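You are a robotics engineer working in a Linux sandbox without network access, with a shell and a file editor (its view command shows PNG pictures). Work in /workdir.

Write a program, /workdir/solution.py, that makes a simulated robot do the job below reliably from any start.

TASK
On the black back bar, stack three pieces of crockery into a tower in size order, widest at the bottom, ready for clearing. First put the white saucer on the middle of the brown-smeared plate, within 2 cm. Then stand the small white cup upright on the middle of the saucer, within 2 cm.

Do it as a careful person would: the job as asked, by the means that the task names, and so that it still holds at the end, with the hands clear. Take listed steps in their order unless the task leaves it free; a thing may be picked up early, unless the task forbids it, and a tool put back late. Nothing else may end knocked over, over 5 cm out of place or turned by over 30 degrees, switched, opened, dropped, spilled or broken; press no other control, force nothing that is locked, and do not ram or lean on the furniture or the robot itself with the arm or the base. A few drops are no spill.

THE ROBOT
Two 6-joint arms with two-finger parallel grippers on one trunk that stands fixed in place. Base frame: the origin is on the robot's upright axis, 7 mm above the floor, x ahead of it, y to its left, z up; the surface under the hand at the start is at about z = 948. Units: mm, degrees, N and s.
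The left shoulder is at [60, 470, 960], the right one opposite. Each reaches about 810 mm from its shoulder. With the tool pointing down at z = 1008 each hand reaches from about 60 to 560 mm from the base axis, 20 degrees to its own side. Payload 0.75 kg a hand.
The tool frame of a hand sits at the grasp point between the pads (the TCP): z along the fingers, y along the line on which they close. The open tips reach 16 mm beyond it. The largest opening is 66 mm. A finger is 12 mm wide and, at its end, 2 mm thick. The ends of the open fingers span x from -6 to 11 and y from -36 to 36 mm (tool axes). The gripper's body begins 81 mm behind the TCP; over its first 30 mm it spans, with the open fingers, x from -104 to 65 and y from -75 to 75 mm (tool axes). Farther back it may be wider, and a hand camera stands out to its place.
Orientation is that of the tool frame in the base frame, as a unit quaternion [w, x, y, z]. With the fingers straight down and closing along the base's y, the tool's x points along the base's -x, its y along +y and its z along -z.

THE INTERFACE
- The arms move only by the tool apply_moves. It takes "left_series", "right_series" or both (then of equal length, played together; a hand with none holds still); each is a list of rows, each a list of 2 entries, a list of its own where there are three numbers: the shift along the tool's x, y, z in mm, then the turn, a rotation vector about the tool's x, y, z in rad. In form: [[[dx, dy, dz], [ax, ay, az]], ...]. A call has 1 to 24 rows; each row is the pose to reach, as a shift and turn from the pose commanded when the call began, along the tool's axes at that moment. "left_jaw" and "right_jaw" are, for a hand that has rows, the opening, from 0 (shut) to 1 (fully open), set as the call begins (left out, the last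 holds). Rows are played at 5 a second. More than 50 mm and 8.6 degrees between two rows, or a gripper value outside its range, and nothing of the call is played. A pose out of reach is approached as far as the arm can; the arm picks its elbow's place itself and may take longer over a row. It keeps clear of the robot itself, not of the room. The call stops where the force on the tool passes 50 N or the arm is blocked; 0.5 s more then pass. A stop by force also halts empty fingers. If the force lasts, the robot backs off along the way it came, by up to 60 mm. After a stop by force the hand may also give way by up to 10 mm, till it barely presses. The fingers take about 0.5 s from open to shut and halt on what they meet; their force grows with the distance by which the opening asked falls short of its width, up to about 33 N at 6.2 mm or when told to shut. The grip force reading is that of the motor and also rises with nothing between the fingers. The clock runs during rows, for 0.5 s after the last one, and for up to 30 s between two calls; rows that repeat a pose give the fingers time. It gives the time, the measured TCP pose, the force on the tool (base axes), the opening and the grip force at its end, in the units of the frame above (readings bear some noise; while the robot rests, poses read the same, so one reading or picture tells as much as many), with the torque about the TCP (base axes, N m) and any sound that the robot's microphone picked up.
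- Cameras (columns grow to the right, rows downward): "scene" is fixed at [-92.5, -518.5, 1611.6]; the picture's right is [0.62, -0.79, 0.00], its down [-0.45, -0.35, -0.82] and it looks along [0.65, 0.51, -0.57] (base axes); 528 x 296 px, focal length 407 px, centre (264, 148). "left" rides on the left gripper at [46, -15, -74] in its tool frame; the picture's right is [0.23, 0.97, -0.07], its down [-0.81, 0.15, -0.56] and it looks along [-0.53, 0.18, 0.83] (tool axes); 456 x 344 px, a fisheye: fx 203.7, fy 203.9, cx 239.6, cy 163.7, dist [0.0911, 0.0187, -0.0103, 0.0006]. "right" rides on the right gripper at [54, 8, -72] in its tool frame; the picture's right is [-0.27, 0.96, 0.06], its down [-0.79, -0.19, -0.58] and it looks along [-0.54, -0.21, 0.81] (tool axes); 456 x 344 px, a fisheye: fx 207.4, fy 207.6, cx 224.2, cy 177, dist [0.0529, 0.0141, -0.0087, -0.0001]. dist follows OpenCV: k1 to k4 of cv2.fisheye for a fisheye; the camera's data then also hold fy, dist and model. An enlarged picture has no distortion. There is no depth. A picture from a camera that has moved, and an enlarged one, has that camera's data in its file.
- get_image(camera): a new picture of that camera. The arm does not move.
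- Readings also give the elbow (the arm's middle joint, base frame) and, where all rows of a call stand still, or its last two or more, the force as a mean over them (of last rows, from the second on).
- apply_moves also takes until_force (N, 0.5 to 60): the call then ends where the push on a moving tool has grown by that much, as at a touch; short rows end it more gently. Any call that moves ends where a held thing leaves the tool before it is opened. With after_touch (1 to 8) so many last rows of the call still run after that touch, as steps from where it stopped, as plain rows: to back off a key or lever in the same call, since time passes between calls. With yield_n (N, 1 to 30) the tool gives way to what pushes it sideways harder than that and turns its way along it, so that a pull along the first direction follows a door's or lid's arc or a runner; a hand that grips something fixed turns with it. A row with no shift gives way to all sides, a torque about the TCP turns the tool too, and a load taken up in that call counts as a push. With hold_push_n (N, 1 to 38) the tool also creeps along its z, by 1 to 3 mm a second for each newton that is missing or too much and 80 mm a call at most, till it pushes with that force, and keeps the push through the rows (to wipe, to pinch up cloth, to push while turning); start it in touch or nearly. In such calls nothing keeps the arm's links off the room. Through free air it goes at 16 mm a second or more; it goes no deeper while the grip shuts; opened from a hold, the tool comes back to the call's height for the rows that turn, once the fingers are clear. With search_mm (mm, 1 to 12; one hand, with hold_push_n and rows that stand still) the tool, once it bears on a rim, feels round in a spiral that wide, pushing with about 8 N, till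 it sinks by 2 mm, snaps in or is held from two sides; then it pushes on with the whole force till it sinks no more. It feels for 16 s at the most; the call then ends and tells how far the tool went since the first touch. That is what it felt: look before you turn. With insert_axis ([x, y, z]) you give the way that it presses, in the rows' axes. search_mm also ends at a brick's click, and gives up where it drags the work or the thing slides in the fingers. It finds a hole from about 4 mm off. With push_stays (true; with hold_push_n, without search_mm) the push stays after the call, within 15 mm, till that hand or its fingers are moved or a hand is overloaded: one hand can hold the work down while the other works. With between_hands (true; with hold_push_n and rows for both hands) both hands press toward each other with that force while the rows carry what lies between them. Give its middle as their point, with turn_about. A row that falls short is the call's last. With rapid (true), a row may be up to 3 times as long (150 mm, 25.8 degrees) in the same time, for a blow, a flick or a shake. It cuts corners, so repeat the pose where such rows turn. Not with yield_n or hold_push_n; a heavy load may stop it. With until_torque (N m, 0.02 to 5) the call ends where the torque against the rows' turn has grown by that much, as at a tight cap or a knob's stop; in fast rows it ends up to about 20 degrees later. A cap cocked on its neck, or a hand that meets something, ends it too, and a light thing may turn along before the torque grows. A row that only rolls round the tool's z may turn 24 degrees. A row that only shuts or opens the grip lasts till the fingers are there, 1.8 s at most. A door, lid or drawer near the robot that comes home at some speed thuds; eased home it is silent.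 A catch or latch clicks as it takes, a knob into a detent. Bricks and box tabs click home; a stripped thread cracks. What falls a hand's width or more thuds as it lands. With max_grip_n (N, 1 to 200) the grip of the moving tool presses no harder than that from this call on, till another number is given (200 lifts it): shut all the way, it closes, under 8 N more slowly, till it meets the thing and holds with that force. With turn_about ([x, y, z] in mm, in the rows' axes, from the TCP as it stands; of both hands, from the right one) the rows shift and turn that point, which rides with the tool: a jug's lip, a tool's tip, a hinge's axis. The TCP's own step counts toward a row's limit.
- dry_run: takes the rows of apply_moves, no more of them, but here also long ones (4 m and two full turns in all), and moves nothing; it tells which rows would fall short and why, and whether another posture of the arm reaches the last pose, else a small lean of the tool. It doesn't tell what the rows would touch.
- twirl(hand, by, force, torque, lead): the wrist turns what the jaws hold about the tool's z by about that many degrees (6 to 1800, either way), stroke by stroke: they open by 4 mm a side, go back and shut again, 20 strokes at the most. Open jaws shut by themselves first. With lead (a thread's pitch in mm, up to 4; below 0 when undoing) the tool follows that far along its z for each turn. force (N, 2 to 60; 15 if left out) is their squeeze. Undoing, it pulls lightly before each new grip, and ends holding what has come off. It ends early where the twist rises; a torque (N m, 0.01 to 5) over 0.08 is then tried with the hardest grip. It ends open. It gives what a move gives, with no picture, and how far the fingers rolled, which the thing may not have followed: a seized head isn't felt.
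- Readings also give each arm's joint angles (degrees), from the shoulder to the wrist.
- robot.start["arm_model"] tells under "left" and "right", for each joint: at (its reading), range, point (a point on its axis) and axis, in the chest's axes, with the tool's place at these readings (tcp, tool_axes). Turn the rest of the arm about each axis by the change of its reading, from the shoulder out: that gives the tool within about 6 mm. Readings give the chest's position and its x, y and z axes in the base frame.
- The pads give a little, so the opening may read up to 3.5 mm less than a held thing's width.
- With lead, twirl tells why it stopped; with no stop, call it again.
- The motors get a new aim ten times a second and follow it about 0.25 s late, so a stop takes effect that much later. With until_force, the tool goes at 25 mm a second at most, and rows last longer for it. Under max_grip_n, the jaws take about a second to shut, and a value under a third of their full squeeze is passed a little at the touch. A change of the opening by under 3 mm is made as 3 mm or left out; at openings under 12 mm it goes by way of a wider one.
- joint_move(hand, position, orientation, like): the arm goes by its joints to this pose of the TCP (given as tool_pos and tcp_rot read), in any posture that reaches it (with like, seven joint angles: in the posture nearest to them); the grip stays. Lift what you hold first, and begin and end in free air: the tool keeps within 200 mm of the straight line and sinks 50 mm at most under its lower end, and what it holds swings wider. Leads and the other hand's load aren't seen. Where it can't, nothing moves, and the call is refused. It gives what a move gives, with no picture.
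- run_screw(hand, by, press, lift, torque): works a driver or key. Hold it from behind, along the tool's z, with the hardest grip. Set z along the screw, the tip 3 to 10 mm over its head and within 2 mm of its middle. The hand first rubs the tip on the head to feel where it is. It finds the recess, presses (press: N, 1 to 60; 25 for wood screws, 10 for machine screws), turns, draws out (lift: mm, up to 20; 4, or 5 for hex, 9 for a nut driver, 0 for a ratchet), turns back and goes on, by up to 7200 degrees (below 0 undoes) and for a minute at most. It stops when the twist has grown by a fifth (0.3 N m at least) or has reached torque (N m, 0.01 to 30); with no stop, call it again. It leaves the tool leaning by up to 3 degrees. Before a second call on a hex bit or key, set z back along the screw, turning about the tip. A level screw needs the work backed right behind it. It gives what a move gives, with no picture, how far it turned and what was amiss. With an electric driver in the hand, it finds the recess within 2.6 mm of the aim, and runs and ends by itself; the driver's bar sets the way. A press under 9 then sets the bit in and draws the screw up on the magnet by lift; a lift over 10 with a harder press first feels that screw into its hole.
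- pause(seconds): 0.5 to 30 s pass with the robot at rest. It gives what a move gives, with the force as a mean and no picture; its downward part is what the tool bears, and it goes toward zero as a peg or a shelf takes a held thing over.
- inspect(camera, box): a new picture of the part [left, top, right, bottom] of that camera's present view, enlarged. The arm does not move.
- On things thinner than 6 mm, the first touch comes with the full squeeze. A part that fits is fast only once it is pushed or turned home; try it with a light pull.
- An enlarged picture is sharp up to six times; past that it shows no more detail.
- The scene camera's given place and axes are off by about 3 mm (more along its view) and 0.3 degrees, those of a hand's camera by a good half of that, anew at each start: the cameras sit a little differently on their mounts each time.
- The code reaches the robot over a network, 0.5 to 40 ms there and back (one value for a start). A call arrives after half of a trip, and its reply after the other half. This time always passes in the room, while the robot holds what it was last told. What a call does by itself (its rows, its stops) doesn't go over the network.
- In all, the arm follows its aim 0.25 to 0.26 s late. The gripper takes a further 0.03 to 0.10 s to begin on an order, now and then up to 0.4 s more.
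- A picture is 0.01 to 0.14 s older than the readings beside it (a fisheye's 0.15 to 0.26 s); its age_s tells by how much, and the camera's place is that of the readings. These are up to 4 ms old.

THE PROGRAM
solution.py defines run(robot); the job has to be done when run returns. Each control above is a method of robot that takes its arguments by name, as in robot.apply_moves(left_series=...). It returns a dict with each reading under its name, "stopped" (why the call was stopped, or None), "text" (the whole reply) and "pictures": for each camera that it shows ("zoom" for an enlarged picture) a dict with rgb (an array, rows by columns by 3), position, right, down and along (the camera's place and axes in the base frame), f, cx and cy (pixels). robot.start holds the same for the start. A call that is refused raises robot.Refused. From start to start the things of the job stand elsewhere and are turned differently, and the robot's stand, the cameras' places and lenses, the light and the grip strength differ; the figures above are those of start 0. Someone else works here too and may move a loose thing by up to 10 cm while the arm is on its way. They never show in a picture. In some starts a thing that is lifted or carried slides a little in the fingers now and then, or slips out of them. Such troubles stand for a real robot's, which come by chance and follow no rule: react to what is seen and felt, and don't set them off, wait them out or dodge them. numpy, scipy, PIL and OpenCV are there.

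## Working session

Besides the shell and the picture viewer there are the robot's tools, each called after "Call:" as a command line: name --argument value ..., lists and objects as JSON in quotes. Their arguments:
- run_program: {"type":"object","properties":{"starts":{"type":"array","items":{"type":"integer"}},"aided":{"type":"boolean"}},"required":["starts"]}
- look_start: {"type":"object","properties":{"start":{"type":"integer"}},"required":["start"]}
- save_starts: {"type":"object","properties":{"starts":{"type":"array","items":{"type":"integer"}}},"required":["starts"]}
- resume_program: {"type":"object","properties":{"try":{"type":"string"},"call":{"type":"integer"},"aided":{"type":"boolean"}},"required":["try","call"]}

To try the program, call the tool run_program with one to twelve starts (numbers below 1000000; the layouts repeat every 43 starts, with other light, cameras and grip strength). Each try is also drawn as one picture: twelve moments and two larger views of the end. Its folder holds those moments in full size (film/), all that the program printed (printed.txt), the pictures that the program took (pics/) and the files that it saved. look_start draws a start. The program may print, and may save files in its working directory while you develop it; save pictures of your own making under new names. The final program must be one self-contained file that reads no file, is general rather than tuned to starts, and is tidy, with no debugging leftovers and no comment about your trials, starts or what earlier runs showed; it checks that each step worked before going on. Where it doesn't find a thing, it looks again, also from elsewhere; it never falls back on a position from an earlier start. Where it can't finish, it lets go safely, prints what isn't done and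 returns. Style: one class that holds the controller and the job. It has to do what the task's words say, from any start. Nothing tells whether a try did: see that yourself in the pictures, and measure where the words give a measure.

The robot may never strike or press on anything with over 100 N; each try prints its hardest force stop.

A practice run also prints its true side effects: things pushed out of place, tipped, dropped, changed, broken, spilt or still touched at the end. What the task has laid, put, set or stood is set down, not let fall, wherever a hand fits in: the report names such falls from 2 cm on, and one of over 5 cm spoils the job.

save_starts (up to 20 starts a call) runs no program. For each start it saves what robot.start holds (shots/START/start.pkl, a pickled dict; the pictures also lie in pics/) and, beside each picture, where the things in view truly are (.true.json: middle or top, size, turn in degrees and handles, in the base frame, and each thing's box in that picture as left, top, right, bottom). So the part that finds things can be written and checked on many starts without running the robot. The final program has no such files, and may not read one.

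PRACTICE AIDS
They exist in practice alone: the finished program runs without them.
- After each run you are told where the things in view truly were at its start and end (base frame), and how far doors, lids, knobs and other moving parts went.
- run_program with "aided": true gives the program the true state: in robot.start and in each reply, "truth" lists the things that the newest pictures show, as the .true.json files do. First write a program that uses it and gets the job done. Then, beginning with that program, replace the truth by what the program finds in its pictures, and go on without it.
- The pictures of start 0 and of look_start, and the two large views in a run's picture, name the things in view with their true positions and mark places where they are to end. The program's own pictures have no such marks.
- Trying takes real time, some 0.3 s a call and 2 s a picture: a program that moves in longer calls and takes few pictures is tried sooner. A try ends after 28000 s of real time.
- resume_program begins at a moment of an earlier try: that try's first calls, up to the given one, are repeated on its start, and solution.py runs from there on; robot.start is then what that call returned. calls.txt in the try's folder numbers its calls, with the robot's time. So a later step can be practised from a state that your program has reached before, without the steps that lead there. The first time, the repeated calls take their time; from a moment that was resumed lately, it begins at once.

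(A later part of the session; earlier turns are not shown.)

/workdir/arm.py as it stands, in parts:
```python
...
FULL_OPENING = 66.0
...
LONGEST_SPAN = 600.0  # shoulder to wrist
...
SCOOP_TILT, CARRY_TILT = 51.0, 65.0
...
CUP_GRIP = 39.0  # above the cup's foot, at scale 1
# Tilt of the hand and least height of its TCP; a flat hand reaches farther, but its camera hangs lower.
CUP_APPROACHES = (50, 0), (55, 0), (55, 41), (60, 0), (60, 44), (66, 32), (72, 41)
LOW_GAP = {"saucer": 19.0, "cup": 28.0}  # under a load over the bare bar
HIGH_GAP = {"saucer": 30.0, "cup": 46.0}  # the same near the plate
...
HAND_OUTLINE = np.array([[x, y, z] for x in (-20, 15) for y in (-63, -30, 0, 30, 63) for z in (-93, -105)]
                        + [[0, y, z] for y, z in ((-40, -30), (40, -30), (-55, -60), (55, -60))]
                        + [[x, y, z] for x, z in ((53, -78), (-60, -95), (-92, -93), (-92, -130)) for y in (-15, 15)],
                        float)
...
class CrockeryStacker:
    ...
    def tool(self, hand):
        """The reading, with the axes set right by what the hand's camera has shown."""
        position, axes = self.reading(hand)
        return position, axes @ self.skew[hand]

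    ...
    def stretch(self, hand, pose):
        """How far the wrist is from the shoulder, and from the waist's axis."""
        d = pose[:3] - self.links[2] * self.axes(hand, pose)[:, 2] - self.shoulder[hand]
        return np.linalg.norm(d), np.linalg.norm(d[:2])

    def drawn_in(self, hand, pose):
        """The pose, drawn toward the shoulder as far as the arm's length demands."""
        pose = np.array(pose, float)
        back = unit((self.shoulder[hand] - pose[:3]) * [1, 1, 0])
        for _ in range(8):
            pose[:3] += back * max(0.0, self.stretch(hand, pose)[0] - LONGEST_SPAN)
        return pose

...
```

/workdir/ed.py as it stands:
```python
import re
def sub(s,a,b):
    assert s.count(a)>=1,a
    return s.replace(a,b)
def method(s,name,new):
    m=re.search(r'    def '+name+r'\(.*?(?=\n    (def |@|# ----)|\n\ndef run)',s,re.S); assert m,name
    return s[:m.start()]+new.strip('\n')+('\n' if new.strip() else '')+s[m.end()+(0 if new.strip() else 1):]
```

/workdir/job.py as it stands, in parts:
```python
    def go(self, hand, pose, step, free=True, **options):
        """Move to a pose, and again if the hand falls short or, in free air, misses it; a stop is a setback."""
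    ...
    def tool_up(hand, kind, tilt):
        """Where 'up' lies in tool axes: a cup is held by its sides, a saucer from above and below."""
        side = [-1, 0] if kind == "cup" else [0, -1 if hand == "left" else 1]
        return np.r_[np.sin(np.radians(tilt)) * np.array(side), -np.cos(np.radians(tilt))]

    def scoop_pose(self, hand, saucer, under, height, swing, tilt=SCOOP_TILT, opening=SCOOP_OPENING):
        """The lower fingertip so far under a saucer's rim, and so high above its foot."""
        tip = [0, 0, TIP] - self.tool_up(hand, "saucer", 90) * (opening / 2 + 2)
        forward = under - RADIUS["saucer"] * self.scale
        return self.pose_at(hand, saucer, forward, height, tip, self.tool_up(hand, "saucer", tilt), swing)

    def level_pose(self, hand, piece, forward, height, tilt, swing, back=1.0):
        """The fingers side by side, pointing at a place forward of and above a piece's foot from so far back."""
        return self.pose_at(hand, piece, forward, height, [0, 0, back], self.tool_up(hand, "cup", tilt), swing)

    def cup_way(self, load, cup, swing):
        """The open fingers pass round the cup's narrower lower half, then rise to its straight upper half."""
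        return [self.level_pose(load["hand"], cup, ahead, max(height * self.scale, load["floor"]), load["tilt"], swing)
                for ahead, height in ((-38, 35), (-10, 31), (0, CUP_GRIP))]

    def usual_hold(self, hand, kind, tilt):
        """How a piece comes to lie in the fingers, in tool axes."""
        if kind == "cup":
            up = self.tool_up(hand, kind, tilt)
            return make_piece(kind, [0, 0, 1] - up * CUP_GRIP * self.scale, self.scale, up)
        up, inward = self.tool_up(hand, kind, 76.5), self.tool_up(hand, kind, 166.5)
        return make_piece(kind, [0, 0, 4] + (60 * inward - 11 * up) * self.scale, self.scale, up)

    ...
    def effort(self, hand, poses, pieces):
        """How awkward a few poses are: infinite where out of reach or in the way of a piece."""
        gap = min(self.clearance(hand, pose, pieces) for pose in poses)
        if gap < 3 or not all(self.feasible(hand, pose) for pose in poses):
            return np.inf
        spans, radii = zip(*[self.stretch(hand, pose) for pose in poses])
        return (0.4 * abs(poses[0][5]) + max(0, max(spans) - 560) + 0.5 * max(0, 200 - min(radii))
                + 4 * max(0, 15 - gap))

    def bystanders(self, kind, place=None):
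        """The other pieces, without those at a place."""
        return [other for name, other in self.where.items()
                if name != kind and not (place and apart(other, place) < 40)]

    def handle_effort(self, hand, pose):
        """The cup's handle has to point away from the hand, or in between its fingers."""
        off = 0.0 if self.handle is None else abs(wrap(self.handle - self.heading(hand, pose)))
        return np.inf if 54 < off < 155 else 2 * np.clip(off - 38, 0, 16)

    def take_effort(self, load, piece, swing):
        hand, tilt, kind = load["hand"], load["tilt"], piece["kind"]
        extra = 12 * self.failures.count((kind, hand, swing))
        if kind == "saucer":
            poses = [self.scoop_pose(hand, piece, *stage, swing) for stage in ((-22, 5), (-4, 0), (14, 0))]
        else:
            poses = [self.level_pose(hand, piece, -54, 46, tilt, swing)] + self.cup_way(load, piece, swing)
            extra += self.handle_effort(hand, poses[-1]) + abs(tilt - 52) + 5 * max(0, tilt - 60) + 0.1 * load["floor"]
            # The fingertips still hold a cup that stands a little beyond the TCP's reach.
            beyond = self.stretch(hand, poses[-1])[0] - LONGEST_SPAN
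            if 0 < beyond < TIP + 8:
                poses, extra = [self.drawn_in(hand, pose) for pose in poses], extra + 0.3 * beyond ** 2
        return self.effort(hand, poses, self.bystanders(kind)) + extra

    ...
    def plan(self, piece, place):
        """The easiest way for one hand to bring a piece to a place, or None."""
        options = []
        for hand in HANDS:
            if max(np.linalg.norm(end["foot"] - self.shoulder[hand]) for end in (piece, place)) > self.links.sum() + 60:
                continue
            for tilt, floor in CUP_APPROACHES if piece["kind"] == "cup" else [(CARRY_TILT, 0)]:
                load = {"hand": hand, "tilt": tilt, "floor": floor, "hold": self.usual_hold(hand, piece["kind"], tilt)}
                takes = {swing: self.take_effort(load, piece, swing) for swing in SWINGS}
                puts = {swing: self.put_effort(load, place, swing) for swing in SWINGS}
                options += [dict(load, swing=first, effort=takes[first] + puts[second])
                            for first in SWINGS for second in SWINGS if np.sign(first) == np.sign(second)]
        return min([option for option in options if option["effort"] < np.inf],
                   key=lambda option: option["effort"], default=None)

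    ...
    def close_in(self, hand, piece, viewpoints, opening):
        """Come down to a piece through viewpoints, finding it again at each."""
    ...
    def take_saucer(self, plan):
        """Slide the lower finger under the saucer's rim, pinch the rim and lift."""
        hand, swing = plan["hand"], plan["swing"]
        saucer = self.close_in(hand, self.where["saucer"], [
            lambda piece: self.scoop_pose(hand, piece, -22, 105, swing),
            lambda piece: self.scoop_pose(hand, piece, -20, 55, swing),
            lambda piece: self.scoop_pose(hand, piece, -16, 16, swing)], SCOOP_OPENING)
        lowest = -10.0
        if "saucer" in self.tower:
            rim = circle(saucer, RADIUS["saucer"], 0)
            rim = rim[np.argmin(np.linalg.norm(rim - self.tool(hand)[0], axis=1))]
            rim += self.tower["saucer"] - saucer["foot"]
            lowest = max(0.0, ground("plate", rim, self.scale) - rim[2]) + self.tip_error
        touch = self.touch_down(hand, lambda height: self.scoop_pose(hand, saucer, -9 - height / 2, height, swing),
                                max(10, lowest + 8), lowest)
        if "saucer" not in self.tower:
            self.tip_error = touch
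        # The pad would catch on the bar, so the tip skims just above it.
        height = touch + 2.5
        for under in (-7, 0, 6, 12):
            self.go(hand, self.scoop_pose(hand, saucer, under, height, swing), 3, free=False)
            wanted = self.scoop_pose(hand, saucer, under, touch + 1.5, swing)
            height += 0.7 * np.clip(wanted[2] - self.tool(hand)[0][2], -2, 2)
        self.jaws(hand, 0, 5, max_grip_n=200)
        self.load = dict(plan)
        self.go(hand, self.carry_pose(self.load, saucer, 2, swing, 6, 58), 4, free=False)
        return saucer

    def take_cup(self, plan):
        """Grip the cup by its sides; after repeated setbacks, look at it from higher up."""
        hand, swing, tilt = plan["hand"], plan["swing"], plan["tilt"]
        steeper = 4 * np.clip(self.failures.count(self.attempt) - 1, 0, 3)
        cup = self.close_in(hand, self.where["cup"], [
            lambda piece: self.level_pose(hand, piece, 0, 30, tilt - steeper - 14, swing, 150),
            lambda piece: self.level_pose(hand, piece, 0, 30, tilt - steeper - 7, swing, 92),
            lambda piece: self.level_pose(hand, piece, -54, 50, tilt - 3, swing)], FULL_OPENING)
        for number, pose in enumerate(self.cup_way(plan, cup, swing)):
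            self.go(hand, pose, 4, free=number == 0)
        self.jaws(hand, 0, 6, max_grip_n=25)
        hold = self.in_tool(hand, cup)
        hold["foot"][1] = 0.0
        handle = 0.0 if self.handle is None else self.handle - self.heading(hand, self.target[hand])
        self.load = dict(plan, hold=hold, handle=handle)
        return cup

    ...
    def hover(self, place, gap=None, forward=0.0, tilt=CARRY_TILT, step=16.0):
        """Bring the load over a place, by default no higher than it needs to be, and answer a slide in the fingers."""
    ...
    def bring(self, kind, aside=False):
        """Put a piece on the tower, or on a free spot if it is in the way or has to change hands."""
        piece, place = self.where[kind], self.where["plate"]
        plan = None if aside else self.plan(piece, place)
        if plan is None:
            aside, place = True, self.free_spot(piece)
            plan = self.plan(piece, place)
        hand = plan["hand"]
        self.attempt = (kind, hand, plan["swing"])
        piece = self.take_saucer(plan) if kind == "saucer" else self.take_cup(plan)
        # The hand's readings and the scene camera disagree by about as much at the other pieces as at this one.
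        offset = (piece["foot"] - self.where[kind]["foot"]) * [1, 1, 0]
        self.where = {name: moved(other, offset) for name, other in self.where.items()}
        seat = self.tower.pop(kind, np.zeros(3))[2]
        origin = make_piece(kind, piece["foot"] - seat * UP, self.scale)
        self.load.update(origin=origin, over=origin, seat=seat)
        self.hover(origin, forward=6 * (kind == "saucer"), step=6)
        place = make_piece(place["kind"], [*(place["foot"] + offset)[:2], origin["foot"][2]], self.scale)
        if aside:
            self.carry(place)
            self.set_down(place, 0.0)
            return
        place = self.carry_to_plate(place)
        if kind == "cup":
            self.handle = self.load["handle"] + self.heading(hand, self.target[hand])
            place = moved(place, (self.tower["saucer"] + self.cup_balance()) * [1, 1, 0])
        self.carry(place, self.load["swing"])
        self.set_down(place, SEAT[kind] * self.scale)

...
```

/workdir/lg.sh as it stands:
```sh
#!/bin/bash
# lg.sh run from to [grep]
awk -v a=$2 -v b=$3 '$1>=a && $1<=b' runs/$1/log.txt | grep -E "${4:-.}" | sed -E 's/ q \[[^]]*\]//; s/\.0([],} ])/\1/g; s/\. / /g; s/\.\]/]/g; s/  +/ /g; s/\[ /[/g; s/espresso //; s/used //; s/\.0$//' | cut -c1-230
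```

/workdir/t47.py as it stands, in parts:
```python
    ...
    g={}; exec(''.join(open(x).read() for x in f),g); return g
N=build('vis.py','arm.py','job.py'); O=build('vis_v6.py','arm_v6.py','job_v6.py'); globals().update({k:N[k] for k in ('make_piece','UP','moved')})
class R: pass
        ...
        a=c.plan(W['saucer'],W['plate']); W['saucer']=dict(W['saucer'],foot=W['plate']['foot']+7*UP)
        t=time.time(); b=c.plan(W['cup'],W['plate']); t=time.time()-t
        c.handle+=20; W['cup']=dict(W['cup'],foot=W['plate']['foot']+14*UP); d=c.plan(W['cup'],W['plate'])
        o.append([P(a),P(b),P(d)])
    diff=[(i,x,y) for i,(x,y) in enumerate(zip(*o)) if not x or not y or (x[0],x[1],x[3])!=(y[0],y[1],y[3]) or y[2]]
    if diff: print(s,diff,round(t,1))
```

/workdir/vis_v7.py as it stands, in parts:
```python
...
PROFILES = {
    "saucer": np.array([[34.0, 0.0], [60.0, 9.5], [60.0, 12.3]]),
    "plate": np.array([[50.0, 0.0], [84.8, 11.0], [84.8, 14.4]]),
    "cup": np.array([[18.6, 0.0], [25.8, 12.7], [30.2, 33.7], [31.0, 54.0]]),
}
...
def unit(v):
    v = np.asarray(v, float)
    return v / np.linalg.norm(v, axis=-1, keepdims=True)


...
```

```bash
cd /workdir && cat > e6.py <<'E'
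from ed import *
a=open('arm_v7.py').read(); j=open('job_v7.py').read()
a=sub(a,'''# Tilt of the hand and least height of its TCP; a flat hand reaches farther, but its camera hangs lower.
CUP_APPROACHES = (50, 0), (55, 0), (55, 41), (60, 0), (60, 44), (66, 32), (72, 41)
''','''CUP_TILTS = 50, 55, 60, 66, 72  # a flat hand reaches farther, but its camera hangs lower
# The open fingers pass round the cup's narrower lower half, then rise to its straight upper half:
# how far the TCP is ahead of the cup's middle, and its usual and greatest height at scale 1.
CUP_WAY = (-54, 46, 72), (-38, 35, 58), (-24, 33, 50), (-10, 31, 44), (0, CUP_GRIP, 43)
''')
a=method(a,'clearance','''
    def gaps(self, hand, pose, pieces):
        """How far the parts of the hand at a pose are beside the pieces, and how far above them."""
        points = pose[:3] + HAND_OUTLINE @ self.axes(hand, pose).T
        gaps = [[100.0, 100.0]]
        for piece in pieces:
            radius, top = PROFILES[piece["kind"]][-1] * self.scale
            d = points - piece["foot"]
            radius += 15 * (piece["kind"] == "cup")
            gaps.append(np.c_[np.linalg.norm(d[:, :2], axis=1) - radius, d[:, 2] - top] - 12)
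        return np.vstack(gaps).T

    def clearance(self, hand, pose, pieces):
        """The least gap between the hand at a pose and any of the pieces."""
        return np.maximum(*self.gaps(hand, pose, pieces)).min()
''')
j=method(j,'cup_way','''
    def cup_way(self, load, cup, swing):
        """The stages (ahead, height) of the way in to a cup, raised where the hand passes over another piece."""
        hand, tilt, stages = load["hand"], load["tilt"], []
        lowest = 15 - (HAND_OUTLINE @ self.tool_up(hand, "cup", tilt)).min()
        for ahead, usual, greatest in CUP_WAY * np.array([1, self.scale, self.scale]):
            pose = self.drawn_in(hand, self.level_pose(hand, cup, ahead, usual, tilt, swing))
            beside, above = self.gaps(hand, pose, self.bystanders("cup"))
            rise = (15 - above[beside < 15]).max(initial=0)
            stages.append((ahead, max(lowest, min(usual + rise, greatest))))
        return stages
''')
j=sub(j,'''            poses = [self.level_pose(hand, piece, -54, 46, tilt, swing)] + self.cup_way(load, piece, swing)
            extra += self.handle_effort(hand, poses[-1]) + abs(tilt - 52) + 5 * max(0, tilt - 60) + 0.1 * load["floor"]
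''','''            way = self.cup_way(load, piece, swing)
            poses = [self.level_pose(hand, piece, *stage, tilt, swing) for stage in way]
            extra += self.handle_effort(hand, poses[-1]) + abs(tilt - 52) + 5 * max(0, tilt - 60) + 0.4 * way[-2][1]
''')
j=sub(j,'''            for tilt, floor in CUP_APPROACHES if piece["kind"] == "cup" else [(CARRY_TILT, 0)]:
                load = {"hand": hand, "tilt": tilt, "floor": floor, "hold": self.usual_hold(hand, piece["kind"], tilt)}
''','''            for tilt in CUP_TILTS if piece["kind"] == "cup" else [CARRY_TILT]:
                load = {"hand": hand, "tilt": tilt, "hold": self.usual_hold(hand, piece["kind"], tilt)}
''')
j=sub(j,'''        cup = self.close_in(hand, self.where["cup"], [
''','''        (ahead, height), *way = self.cup_way(plan, self.where["cup"], swing)
        cup = self.close_in(hand, self.where["cup"], [
''')
j=sub(j,'''self.level_pose(hand, piece, -54, 50, tilt - 3, swing)], FULL_OPENING)
        for number, pose in enumerate(self.cup_way(plan, cup, swing)):
            self.go(hand, pose, 4, free=number == 0)
''','''self.level_pose(hand, piece, ahead, max(height, 50), tilt - 3, swing)], FULL_OPENING)
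        for stage in way:
            self.go(hand, self.level_pose(hand, cup, *stage, tilt, swing), 4, free=stage is way[0])
''')
j=sub(j,'''        # The pad would catch on the bar, so the tip skims just above it.
        height = touch + 2.5
        for under in (-7, 0, 6, 12):
            self.go(hand, self.scoop_pose(hand, saucer, under, height, swing), 3, free=False)
            wanted = self.scoop_pose(hand, saucer, under, touch + 1.5, swing)
            height += 0.7 * np.clip(wanted[2] - self.tool(hand)[0][2], -2, 2)
''','''        # The tip skims just above the bar; where its pad catches, it is drawn back and raised.
        height = touch + 2.5
        for under in (-7, 0, 6, 12):
            self.go(hand, self.scoop_pose(hand, saucer, under, height, swing), 3, free=False)
            position, axes = self.tool(hand)
            lag = self.scoop_pose(hand, saucer, under, touch + 1.5, swing)[:3] - position
            height += 0.7 * np.clip(lag[2], -2, 2)
            if under < 12 and lag @ unit(axes[:, 2] * [1, 1, 0]) > 3:
                height += 1.5
                self.go(hand, self.scoop_pose(hand, saucer, under - 5, height + 1, swing), 3, free=False)
''')
open('arm.py','w').write(a); open('job.py','w').write(j)
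E
python3 e6.py && sed -i "s/vis_v6.py','arm_v6.py','job_v6.py/vis_v7.py','arm_v7.py','job_v7.py/; s/ or y\[2\]\]/ or x[2]]/" t47.py && sed -i 's/^    if diff: print(s,diff,round(t,1))/    if diff: print(s,diff,round(t,1),WAY)/; s/t=time.time()-t$/t=time.time()-t; WAY=G is N and np.round(c.cup_way(b,W["cup"],b["swing"]))[:,1]/' t47.py && python3 t47.py; cat mkhook.py hook.py; nproc
```

```text
5 [(1, ('l', 55, 41, 0, 27), ('l', 55, '', 0, 38))] 0.6 [47. 46. 41. 41. 41.]
7 [(1, ('r', 55, 41, 0, 33), ('r', 55, '', 0, 36))] 0.6 [46. 44. 44. 44. 39.]
11 [(1, ('r', 55, 41, 0, 14), ('r', 50, '', 0, 22))] 1.2 [43. 33. 31. 30. 37.]
22 [(2, ('r', 60, 44, 0, 23), ('r', 60, '', 0, 31))] 1.2 [46. 35. 33. 31. 39.]
26 [(2, ('r', 60, 44, 0, 38), ('r', 60, '', 0, 46))] 0.6 [47. 36. 34. 32. 40.]
107 [(1, ('r', 60, 44, 0, 86), ('r', 60, '', 0, 84))] 1.1 [53. 53. 49. 44. 43.]
from dev import *
import sys
P={}
for a in sys.argv[1:]:
    s,k,d=a.split(':'); P[tuple(int(v) for v in truth(int(s)%43)['saucer']['centre'][:2])]=({'s':'saucer','c':'cup'}[k],float(d))
open('solution.py','w').write(''.join(open(f).read() for f in ('vis.py','arm.py','job.py','dbg.py','hook.py'))+f'_PLAN={P}\n')
class _H(_D):
    done=False
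    def hover(s,place,*a,**k):
        super().hover(place,*a,**k)
        key=tuple(int(v) for v in next(t for t in s.robot.start['truth'] if t['name']=='saucer')['centre'][:2])
        kind,d=_PLAN.get(key,('x',0)); L=s.load; h=L['hand']; pl=s.where['plate']
        if s.done or L['hold']['kind']!=kind or apart(place,pl)>d+40: return
        s.done=True
        tgt=moved(place,unit((pl['foot']-place['foot'])*[1,1,0])*(apart(place,pl)-d))
        super().hover(tgt); s.robot.w('PRINT DROP',kind,d)
        p=s.target[h].copy()
        if kind=='saucer':
            p[:3]-=25*s.axes(h,p)[:,2]; s.move(h,p,25,opening=40)
        else:
            s.jaws(h,66,1); p[2]+=30; s.move(h,p,25)
        s.jaws(h,0,6); s.check_hold()
_HOOK=_H
2
```

```bash
cd /workdir && cat vis.py arm.py job.py dbg.py > solution.py && (python3 t39.py $(seq 0 19) > /tmp/a.txt 2>&1 & python3 t39.py $(seq 20 39) > /tmp/b.txt 2>&1; wait); cat /tmp/a.txt /tmp/b.txt; grep -n "get_image" runs/043_start17205/calls.txt | grep scene | head; sed -n 80,86p runs/043_start17205/calls.txt | cut -c1-150;  sed -n 1,10p runs/043_start17213/calls.txt | cut -c1-150
```

```text
SPOT [447.  15.] 0 saucer 45 [514. 212.] plate [ 470. -234.] dist [522, 819] gap 300 handle 10.0 takes [ 0. inf]
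SPOT [447.  15.] 0 saucer 90 [447. 240.] plate [ 470. -234.] dist [450, 808] gap 327 handle 10.0 takes [ 0. inf]
5 skip
SPOT None 7 cup 45 [769. -64.] plate [ 523. -139.] dist [887, 817] gap 142 handle 6.0 takes [inf inf]
SPOT [520.   5.] 15 cup 270 [ 520. -205.] plate [526. 230.] dist [817, 530] gap 318 handle -19.0 takes [inf 23.]
SPOT [520.  -3.] 15 cup 315 [ 587. -178.] plate [526. 230.] dist [835, 602] gap 295 handle -19.0 takes [inf 23.]
284
SPOT None 21 cup 0 [ 865. -623.] plate [ 610. -434.] dist [1358, 819] gap 198 handle -5.0 takes [inf inf]
SPOT None 21 cup 315 [ 837. -690.] plate [ 610. -434.] dist [1396, 808] gap 223 handle -5.0 takes [inf inf]
SPOT [484.  14.] 26 saucer 0 [605. 159.] plate [ 680. -100.] dist [628, 832] gap 122 handle 13.0 takes [ 0. inf]
SPOT [484.  14.] 26 saucer 45 [577. 226.] plate [ 680. -100.] dist [572, 867] gap 194 handle 13.0 takes [ 0. inf]
SPOT [484.  14.] 26 saucer 90 [510. 254.] plate [ 680. -100.] dist [499, 852] gap 245 handle 13.0 takes [ 0. inf]
SPOT [443.  14.] 26 saucer 135 [443. 226.] plate [ 680. -100.] dist [454, 794] gap 255 handle 13.0 takes [ 0. inf]
SPOT [396.  11.] 28 cup 315 [650. -94.] plate [660. 149.] dist [817, 700] gap 125 handle -14.0 takes [inf 29.]
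SPOT [368. -17.] 31 cup 0 [642. -87.] plate [600. 150.] dist [805, 697] gap 126 handle 21.0 takes [inf 14.]
SPOT [368.  -7.] 31 cup 270 [ 547. -182.] plate [600. 150.] dist [814, 566] gap 222 handle 21.0 takes [inf 14.]
SPOT [368. -14.] 31 cup 315 [ 614. -154.] plate [600. 150.] dist [835, 638] gap 190 handle 21.0 takes [inf 14.]
304
80 96.6 s apply_moves
81 96.6 s get_image
82 102.0 s apply_moves
83 102.0 s get_image
84 102.5 s inspect
85 103.3 s inspect
86 103.8 s get_image
1 0.7 s joint_move
2 1.5 s joint_move
3 5.0 s apply_moves
4 8.0 s apply_moves
5 8.0 s get_image
6 8.6 s inspect
7 9.3 s inspect
8 10.1 s inspect
9 10.7 s inspect
10 15.0 s apply_moves
```

Call:
resume_program --try "043_start17205" --call 83 --aided true

```text
start 17205: the program ran to its end; ended at 262 s after 128 calls; force stops 4, the hardest at 50 N; side effects: none; picture: runs/044_start17205/film.png
truly, at the start (base frame, mm): saucer middle [638.0, 564.0, 963.0], turned 77.0 degrees; used plate top [602.0, 289.0, 964.0], turned 72.0 degrees; espresso cup middle [706.0, 123.0, 984.0], turned -13.0 degrees
truly, at the end (base frame, mm): saucer middle [607.0, 286.0, 970.0], turned 51.0 degrees; used plate top [603.0, 289.0, 964.0], turned 72.0 degrees; espresso cup middle [616.0, 286.0, 999.0], turned -1.0 degrees
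truly, parts that move: roll drawer slides from 0 (shut) to 376 (open) mm: 63.3 at the start, 63.3 to 63.3 on the way, 63.3 at the end
Looking again: the left hand was stopped.
Looking again: the left hand was stopped.
```

Call:
run_program --starts '[17213,12907,12905]' --aided true

```text
start 17213: the program ran to its end; ended at 142 s after 113 calls; force stops 0; side effects: none; picture: runs/045_start17213/film.png
truly, at the start (base frame, mm): saucer middle [293.0, 129.0, 853.0], turned -130.0 degrees; used plate top [324.0, -109.0, 854.0], turned -8.0 degrees; espresso cup middle [497.0, -187.0, 872.0], turned 17.0 degrees; used plate middle [324.0, -109.0, 854.0], turned 172.0 degrees; roll drawer middle [375.0, 55.0, 720.0], slid to 0.0 (shut 0.0, open 331.0); sponge middle [649.0, 143.0, 862.0]
truly, at the end (base frame, mm): saucer middle [321.0, -110.0, 859.0], turned -139.0 degrees; used plate top [323.0, -111.0, 854.0], turned -8.0 degrees; espresso cup middle [325.0, -106.0, 884.0], turned 38.0 degrees; chicken pie middle [378.0, 690.0, 870.0], turned -5.0 degrees; pie plate middle [378.0, 690.0, 854.0], turned -5.0 degrees
truly, parts that move: roll drawer slides from 0 (shut) to 331 (open) mm: 0 at the start, 0 to 0 on the way, 0 at the end

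start 12907: the program ran to its end; ended at 212 s after 173 calls; force stops 0; side effects: none; picture: runs/045_start12907/film.png
truly, at the start (base frame, mm): saucer middle [421.0, 137.0, 926.0], turned 24.0 degrees; used plate top [523.0, -139.0, 927.0], turned 55.0 degrees; espresso cup middle [712.0, -130.0, 947.0], turned 6.0 degrees; used plate middle [523.0, -139.0, 927.0], turned -125.0 degrees; roll drawer middle [437.0, 237.0, 781.0], slid to 61.1 (shut 0.0, open 362.0)
truly, at the end (base frame, mm): saucer middle [531.0, -153.0, 933.0], turned 18.0 degrees; used plate top [525.0, -141.0, 927.0], turned 55.0 degrees; espresso cup middle [542.0, -152.0, 961.0], turned 13.0 degrees; roll drawer middle [437.0, 237.0, 781.0], slid to 61.1 (shut 0.0, open 362.0)
truly, parts that move: roll drawer slides from 0 (shut) to 362 (open) mm: 61.1 at the start, 61.1 to 61.1 on the way, 61.1 at the end
Looking again: the saucer slid in the fingers and was put down for a new grip.

start 12905: the program ran to its end; ended at 152 s after 127 calls; force stops 0; side effects: none; picture: runs/045_start12905/film.png
truly, at the start (base frame, mm): saucer middle [638.0, 564.0, 963.0], turned 77.0 degrees; used plate top [602.0, 289.0, 964.0], turned 72.0 degrees; espresso cup middle [706.0, 123.0, 984.0], turned -13.0 degrees
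truly, at the end (base frame, mm): saucer middle [601.0, 291.0, 970.0], turned 49.0 degrees; used plate top [602.0, 289.0, 964.0], turned 72.0 degrees; espresso cup middle [609.0, 291.0, 999.0], turned -2.0 degrees
truly, parts that move: roll drawer slides from 0 (shut) to 376 (open) mm: 63.3 at the start, 63.3 to 63.3 on the way, 63.3 at the end
```

```bash
cd /workdir && ./lg.sh 044_start17205 0 200 . | head -150
```

```text
0 TRUE saucer [607, 286, 970] 0 51
0 TRUE cup [793, 161, 984] 0 -13
3 mv l [60 260 1130 0 0 0] e [0.6 -0.9 -1.9] F [1 -8 4] w 66
7 SURVEY level 957 scale 1.028 handle None {'plate': [611, 293, 957], 'cup': [791, 169, 957], 'saucer': [614, 291, 964]} {'saucer': [4, -2, 7]}
7 PLAN cup {'hand': 'left', 'tilt': 72, 'swing': 0, 'effort': 197.90161639581413}
8 TRUE plate [603, 289, 964] 0 -108
9 mv l [674 217 1066 58 0 0] e [0.8 -0 -7 ] F [-8 3 2] w 66
10 mv l [674 217 1066 58 0 0] e [-0.3 0.8 -3.5] F [-0 -1 -8] w 66
11 track cup [781.9 166 959.3] skew [-0 2.1 1 ] sup 0.96
12 mv l [705 198 1028 65 -0 0] e [-1.2 -0.9 -5.3] F [-21 10 -2] w 66
13 mv l [705 198 1028 65 -0 0] e [-0.3 0.6 1.5] F [7 -4 -6] w 66
14 track cup [782.6 167.4 961.9] skew [0 1 1.8] sup 0.18
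15 mv l [732 189 1036 69 -0 0] e [-0.2 -0.8 -2 ] F [-26 10 -2] w 66
16 closely sup 0.94
16 track close cup [782.7 167 961.7] [0 0]
17 mv l [747 182 1022 72 -0 0] e [0.5 0.3 -2.7] F [-26 12 -1] w 66
18 mv l [760 177 1013 72 -0 0] e [-0.5 0.6 -1.9] F [-30 13 -3] w 66
19 TRUE cup [794, 162, 984] 0 -12
19 mv l [773 171 1003 72 -0 0] e [-0.2 0.7 -1.9] F [-35 14 -3] w 66
20 TRUE cup [795, 162, 984] 0 -11
20 mv l [782 167 1003 72 -0 0] e [-2.5 1.8 -1.3] F [-35 14 -2] w 66
21 TRUE cup [795, 164, 984] 0 -11
21 jaws 0 60.9
22 TRUE cup [793, 166, 984] 2 -11
22 TEXT stopped in row 7 (left hand): the force on the tool passed its limit at 50 N (the readings are from after the stop); the commanded pose is now the measured one
22 mv l [779 169 1030 72 -0 0] e [-2.1 1.4 -27.5] F [-2 1 -0] w 60.9
22 PRINT Looking again: the left hand was stopped.
23 TRUE cup [792, 166, 984] 2 -11
23 TEXT stopped in row 4 (left hand): the force on the tool passed its limit at 50 N (the readings are from after the stop); the commanded pose is now the measured one
23 mv l [779 169 1030 72 -0 0] e [-3.1 1.6 -27.6] F [3 -1 1] w 60.9
24 TRUE cup [792, 165, 984] 1 -11
24 TEXT stopped in row 2 (left hand): the force on the tool changed by as much as was asked; the commanded pose now lies on the row's line, as far along as the tool got
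24 mv l [776 170 1002 72 -0 0] e [0.5 -0.4 -0.3] F [-18 8 -1] w 60.9
25 TRUE cup [792, 165, 984] 0 -11
25 jaws 66 66
26 mv l [755 179 1010 72 -0 0] e [-1.2 0.5 20.7] F [34 -14 1] w 66
27 mv l [755 179 1087 45 -0 0] e [-72.3 30.2 20.7] F [-32 12 -14] w 66
29 mv l [165 288 1147 0 0 0] e [-3.7 -0 1.5] F [6 -8 6] w 66
34 SURVEY level 957 scale 1.028 handle -10 {'plate': [611, 294, 957], 'cup': [791, 173, 956], 'saucer': [614, 291, 964]} {'saucer': [4, -2, 7]}
34 PLAN cup {'hand': 'left', 'tilt': 66, 'swing': 0, 'effort': 247.73651880578564}
36 mv l [681 217 1079 52 -0 0] e [-0.4 -1.3 -8.3] F [-27 10 -10] w 66
37 mv l [681 217 1079 52 -0 0] e [1.4 -1.3 -5.4] F [9 -4 -0] w 66
38 mv l [681 217 1079 52 -0 0] e [1.5 -1.4 -5.2] F [27 -12 7] w 66
39 track cup [780.7 169.9 957.1] skew [-0 2.6 1.4] sup 1
40 mv l [708 200 1035 59 -0 0] e [1.6 5 -3.8] F [1 0 6] w 66
41 mv l [708 200 1035 59 -0 0] e [1.2 2.3 -2.3] F [0 0 -6] w 66
42 track cup [781.5 170.8 958.7] skew [0 2.5 1.7] sup 0.18
43 mv l [731 192 1023 63 -0 0] e [-0.3 0.6 -4.1] F [-25 11 -2] w 66
44 closely sup 0.93
44 track close cup [780.9 171.2 959.8] [0 0]
45 mv l [745 186 1020 66 0 0] e [-0.2 0.7 -1.7] F [-24 12 -1] w 66
46 mv l [758 181 1012 66 0 0] e [0.6 0.6 -2.4] F [-32 15 -3] w 66
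47 TRUE cup [793, 166, 984] 0 -10
47 mv l [771 175 1005 66 0 0] e [-0.9 1 -2.3] F [-35 16 -4] w 66
48 mv l [780 172 1004 66 0 0] e [-8.9 4.5 -3.2] F [-35 15 -4] w 66
49 TRUE cup [794, 168, 984] 0 -10
49 jaws 0 60.2
50 TRUE cup [788, 170, 1001] 1 -10
50 mv l [771 175 1029 66 -0 0] e [-5.9 3 -10.7] F [33 -13 -3] w 60.2
51 TRUE cup [788, 170, 1002] 1 -10
51 mv l [771 175 1029 66 -0 0] e [-5.8 3.1 -9.5] F [3 -2 -9] w 60.2
52 TRUE cup [788, 171, 1008] 0 -10
52 mv l [771 175 1029 66 -0 0] e [-5.6 3.5 -3.5] F [14 -6 -7] w 60.2
53 hold [33.6 0 26.6] [-0.91 -0 -0.41] 0.82 
54 TRUE cup [770, 182, 998] 1 -10
54 TEXT stopped in row 4 (left hand): the force on the tool passed its limit at 50 N (the readings are from after the stop); the commanded pose is now the measured one
54 mv l [735 198 1029 66 -0 0] e [12.5 -7.3 -15 ] F [-29 12 -7] w 60.2
54 PRINT Looking again: the left hand was stopped.
55 TRUE cup [790, 169, 1023] 3 -10
55 mv l [771 175 1029 66 -0 0] e [-4.1 2.5 9.3] F [-36 16 -8] w 60.2
56 TRUE cup [789, 168, 1028] 3 -10
56 mv l [771 175 1029 66 -0 0] e [-5.3 1.3 15.2] F [21 -8 -4] w 60.2
57 TRUE cup [789, 168, 1032] 4 -9
57 mv l [771 175 1029 66 -0 0] e [-5.4 1.6 18.5] F [44 -17 3] w 59.8
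58 hold [31.1 1.1 30.6] [-0.9 0.01 -0.43] 0.94 
59 TRUE cup [788, 168, 1004] 1 -10
59 mv l [767 175 1019 64 1 0] e [-2.3 0.6 1.8] F [-11 6 -2] w 59.8
60 hold [30.9 1.5 30.5] [-0.9 0.01 -0.43] 0.94 
61 TRUE cup [791, 164, 990] 1 -8
61 mv l [767 175 1003 65 1 0] e [0.7 -2 3.5] F [-10 4 0] w 59.2
62 TRUE cup [791, 164, 991] 1 -8
62 mv l [767 175 1001 65 1 0] e [1 -2 6] F [-11 6 1] w 59.2
63 TRUE cup [791, 164, 987] 1 -8
63 mv l [767 175 999 65 1 0] e [0.9 -1.9 4.2] F [35 -14 -5] w 59.2
64 TRUE cup [791, 164, 986] 1 -8
64 TEXT stopped in row 2 (left hand): the force on the tool passed its limit at 50 N (the readings are from after the stop); the commanded pose is now the measured one
64 mv l [767 175 997 65 1 0] e [1.1 -2 5.3] F [14 -7 2] w 59.2
65 TRUE cup [791, 164, 984] 1 -8
65 TEXT stopped in row 1 (left hand): the force on the tool changed by as much as was asked; the commanded pose now lies on the row's line, as far along as the tool got
65 mv l [768 173 1001 65 1 0] e [0.1 0 -0.1] F [20 -9 4] w 59.2
66 TRUE cup [791, 164, 984] 0 -8
66 jaws 66 66
67 mv l [747 182 1012 65 1 0] e [-3.7 1.5 26.7] F [34 -15 2] w 66
68 mv l [747 182 1087 45 1 0] e [-65.9 28.5 24.9] F [-30 14 -13] w 66
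70 mv l [165 288 1147 0 0 0] e [-6.1 3.9 -1.1] F [3 -9 8] w 66
75 SURVEY level 957 scale 1.028 handle -10 {'plate': [611, 293, 957], 'cup': [790, 171, 956], 'saucer': [614, 291, 964]} {'saucer': [4, -2, 7]}
75 PLAN cup {'hand': 'left', 'tilt': 66, 'swing': 0, 'effort': 254.6513283253384}
77 mv l [686 213 1087 48 -0 0] e [-1.6 1.2 1.2] F [-30 12 -13] w 66
78 track cup [779.6 167.5 956.8] skew [-0 2.6 1.3] sup 1
79 mv l [710 197 1040 55 0 0] e [2.6 6.5 -3.9] F [-2 2 4] w 66
80 mv l [710 197 1040 55 0 0] e [1.8 3 1.6] F [-21 10 -6] w 66
81 track cup [780.6 168.2 957.8] skew [-0 2.6 1.1] sup 0.94
82 mv l [730 189 1022 63 -0 0] e [0.1 -0.5 -1.5] F [7 -4 6] w 66
83 closely sup 0.92
83 track close cup [779.7 168.8 959.4] [0 0]
84 mv l [744 184 1019 66 -0 0] e [0.4 -0 0 ] F [-27 10 -2] w 66
85 mv l [757 178 1011 66 -0 0] e [-0.3 0.3 -1.8] F [-31 13 -5] w 66
86 mv l [770 173 1005 66 -0 0] e [-0.9 0.3 -1.5] F [-34 15 -4] w 66
87 mv l [779 169 1004 66 -0 0] e [-9.9 4.1 -1.2] F [-34 14 -4] w 66
88 TRUE cup [792, 167, 984] 0 -7
88 jaws 0 59.8
89 TRUE cup [786, 168, 1001] 1 -7
89 mv l [769 173 1031 66 0 0] e [-5.7 2.4 -10.6] F [-3 1 -12] w 59.8
90 TRUE cup [786, 168, 1011] 0 -7
90 mv l [769 173 1031 66 0 0] e [-5.7 3.1 -1 ] F [18 -6 -6] w 59.8
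91 hold [32.9 1.3 29.7] [-0.92 0.01 -0.4 ] 0.86 
92 TRUE cup [752, 189, 1005] 1 -7
92 mv l [729 196 1029 67 1 0] e [-0.5 1.2 -6.2] F [32 -12 -2] w 59.8
93 TRUE cup [753, 189, 1006] 1 -7
93 mv l [729 196 1029 67 1 0] e [-0.2 1.5 -5 ] F [2 1 -10] w 59.8
94 TRUE cup [753, 189, 1008] 1 -7
94 mv l [729 196 1029 67 1 0] e [0.1 1.4 -3.2] F [-1 1 -11] w 59.8
95 hold [33.1 1.6 29.7] [-0.92 0.01 -0.39] 0.86 
96 TRUE cup [718, 207, 1027] 1 -7
96 mv l [695 217 1047 67 1 0] e [-0.2 -1.2 -2 ] F [27 -11 -1] w 59.8
97 hold [33.4 1.8 29.6] [-0.92 0.01 -0.39] 0.86 
98 TRUE cup [685, 227, 1030] 1 -7
98 mv l [662 236 1048 67 1 0] e [-0.1 -0.6 0.4] F [24 -8 -1] w 59.8
99 hold [33.2 1.9 29.7] [-0.92 0.01 -0.39] 0.86 
100 TRUE cup [653, 246, 1031] 1 -6
100 mv l [631 254 1048 67 1 0] e [-0.9 -0.4 0.7] F [19 -8 -5] w 59.8
101 hold [33 1.6 29.8] [-0.92 0.01 -0.4 ] 0.86 
102 TRUE cup [624, 265, 1031] 1 -5
102 mv l [601 272 1047 67 1 0] e [-0.5 -0.3 1.8] F [19 -8 -3] w 59.8
103 hold [33.3 2 29.5] [-0.92 0.01 -0.39] 0.86 
104 TRUE cup [597, 279, 1031] 1 -5
104 mv l [573 287 1048 67 1 0] e [0.4 -0.7 1.6] F [18 -6 -4] w 59.8
105 hold [33.5 2 29.7] [-0.92 0.01 -0.39] 0.86 
106 TRUE cup [569, 293, 1032] 2 -2
106 mv l [546 302 1048 67 1 0] e [-0.5 -1 1 ] F [17 -6 -3] w 58.8
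107 hold [32.5 -0.5 29 ] [-0.94 0.07 -0.34] 0.94 
108 TRUE cup [543, 309, 1031] 3 -2
108 mv l [518 317 1046 70 4 0] e [-0.3 0.1 0.9] F [16 -6 -3] w 58.8
109 hold [32.5 -0.6 29.1] [-0.94 0.07 -0.34] 0.94 
110 track plate [606.8 293.1 960.2] skew [-0.1 1.2 1.8] sup 0.97
111 TRUE cup [578, 299, 1032] 1 -2
111 mv l [553 306 1047 70 4 0] e [0.3 0.1 2 ] F [-15 4 -5] w 58.8
112 hold [32.3 -0.6 29 ] [-0.94 0.07 -0.34] 0.94 
113 TRUE cup [615, 287, 1030] 1 -2
113 mv l [591 295 1046 70 4 0] e [0 -0.6 0 ] F [-16 4 -4] w 58.8
```

```bash
cd /workdir && cat > e7.py <<'E'
from ed import *
j=open('job.py').read()
j=sub(j,'''        self.hover(origin, forward=6 * (kind == "saucer"), step=6)
''','''        # An almost straight arm reads its own friction as a great force, so it bends as it lifts.
        overstretch = max(0.0, self.stretch(hand, self.target[hand])[0] + 14 - LONGEST_SPAN)
        self.hover(origin, forward=6 if kind == "saucer" else -overstretch, step=6)
''')
open('job.py','w').write(j)
E
python3 e7.py && cat vis.py arm.py job.py dbg.py > solution.py && python3 -c "import solution" && ./lg.sh 045_start12907 0 200 'SURVEY|PLAN|PRINT|track|TRUE saucer|touch|jaws' | head -120
```

```text
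0 TRUE saucer [421, 137, 926] 0 24
9 SURVEY level 914.1 scale 0.982 handle 5 {'plate': [517, -142, 914], 'cup': [696, -135, 913], 'saucer': [415, 133, 914]} {}
9 PLAN saucer {'hand': 'right', 'tilt': 65, 'swing': 0, 'effort': 0}
13 track saucer [413 142.2 918.8] skew [-1.1 0 4.8] sup 0.98
15 track saucer [410.2 142.5 919.1] skew [-1 0 4.8] sup 0.98
17 track close saucer [408 144.2 918.4] [0 0]
25 touch -1.6
30 TRUE saucer [422, 139, 926] 0 24
32 TRUE saucer [423, 142, 928] 3 24
32 jaws 0 6.7
33 TRUE saucer [430, 142, 938] 21 21
34 TRUE saucer [430, 138, 943] 22 20
36 TRUE saucer [426, 133, 937] 19 20
37 TRUE saucer [426, 134, 937] 18 21
38 TRUE saucer [426, 135, 936] 17 21
39 TRUE saucer [427, 136, 935] 15 21
40 touch 2.4
41 TRUE saucer [427, 135, 930] 7 22
41 jaws 22 22.6
42 TRUE saucer [427, 137, 926] 0 21
49 touch 0.5
51 PRINT Looking again: the saucer slid in the fingers and was put down for a new grip.
59 SURVEY level 917.4 scale 0.976 handle 5 {'plate': [516, -137, 917], 'cup': [694, -130, 916], 'saucer': [421, 137, 917]} {}
59 PLAN saucer {'hand': 'left', 'tilt': 65, 'swing': 0, 'effort': 9.077518165094602}
62 track saucer [428.4 141.8 920.8] skew [-1.1 0 5.7] sup 1
64 track saucer [430.4 144.6 919.2] skew [-1.4 -0 5.5] sup 1
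66 track close saucer [433.1 146.9 918.9] [0 0]
70 touch 6.3
74 TRUE saucer [430, 135, 926] 0 21
75 TRUE saucer [435, 131, 929] 4 21
75 jaws 0 7.2
76 TRUE saucer [432, 129, 936] 17 22
77 TRUE saucer [428, 126, 946] 12 21
79 TRUE saucer [432, 127, 943] 13 21
81 TRUE saucer [439, 103, 945] 13 19
83 TRUE saucer [448, 73, 946] 12 18
85 TRUE saucer [458, 44, 947] 12 16
87 TRUE saucer [468, 8, 953] 13 17
89 TRUE saucer [481, -24, 952] 14 19
91 TRUE saucer [491, -56, 954] 14 18
93 TRUE saucer [500, -95, 957] 13 17
95 TRUE saucer [515, -134, 953] 16 18
97 TRUE saucer [510, -138, 953] 16 17
99 TRUE saucer [516, -178, 951] 16 16
101 track plate [533.8 -131.1 920.7] skew [-1.5 -0 6 ] sup 0.07
102 TRUE saucer [531, -151, 950] 17 18
103 TRUE saucer [532, -151, 950] 17 18
104 TRUE saucer [528, -150, 948] 18 19
106 TRUE saucer [529, -151, 945] 14 18
107 TRUE saucer [530, -151, 943] 12 18
108 TRUE saucer [529, -151, 942] 12 18
109 TRUE saucer [529, -151, 941] 11 18
110 TRUE saucer [529, -152, 940] 10 18
110 touch 6.1
111 TRUE saucer [528, -150, 935] 4 17
111 jaws 22 22.1
112 TRUE saucer [531, -152, 933] 0 18
114 TRUE saucer [531, -153, 933] 0 18
116 touch 15.9
125 SURVEY level 917.4 scale 0.976 handle 5 {'plate': [518, -139, 917], 'cup': [694, -130, 916], 'saucer': [524, -151, 924]} {'saucer': [6, -12, 7]}
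125 PLAN cup {'hand': 'right', 'tilt': 50, 'swing': 0, 'effort': 35.40185585453092}
128 track cup [697.9 -139.1 918.6] skew [-0 0.3 7.8] sup 0.97
130 track cup [695.2 -129.9 916.9] skew [-0.1 1.1 6.7] sup 1
132 track close cup [692.4 -124.2 916.7] [0 0]
137 jaws 0 55
157 track plate [516.6 -132.1 917.7] skew [0 -0.7 5 ] sup 0.83
166 touch 16.3
167 jaws 66 66
173 SURVEY level 917.4 scale 0.976 handle 13 {'plate': [518, -139, 917], 'saucer': [524, -151, 924], 'cup': [525, -155, 931]} {'saucer': [6, -11, 7], 'cup': [7, -15, 14]}
```

Call:
resume_program --try "043_start17205" --call 83 --aided true

```text
start 17205: the program ran to its end; ended at 176 s after 62 calls; force stops 0; side effects: none; picture: runs/046_start17205/film.png
truly, at the start (base frame, mm): saucer middle [638.0, 564.0, 963.0], turned 77.0 degrees; used plate top [602.0, 289.0, 964.0], turned 72.0 degrees; espresso cup middle [706.0, 123.0, 984.0], turned -13.0 degrees
truly, at the end (base frame, mm): saucer middle [607.0, 286.0, 970.0], turned 51.0 degrees; used plate top [603.0, 289.0, 964.0], turned 72.0 degrees; espresso cup middle [615.0, 288.0, 999.0], turned -1.0 degrees
truly, parts that move: roll drawer slides from 0 (shut) to 376 (open) mm: 63.3 at the start, 63.3 to 63.3 on the way, 63.3 at the end
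```

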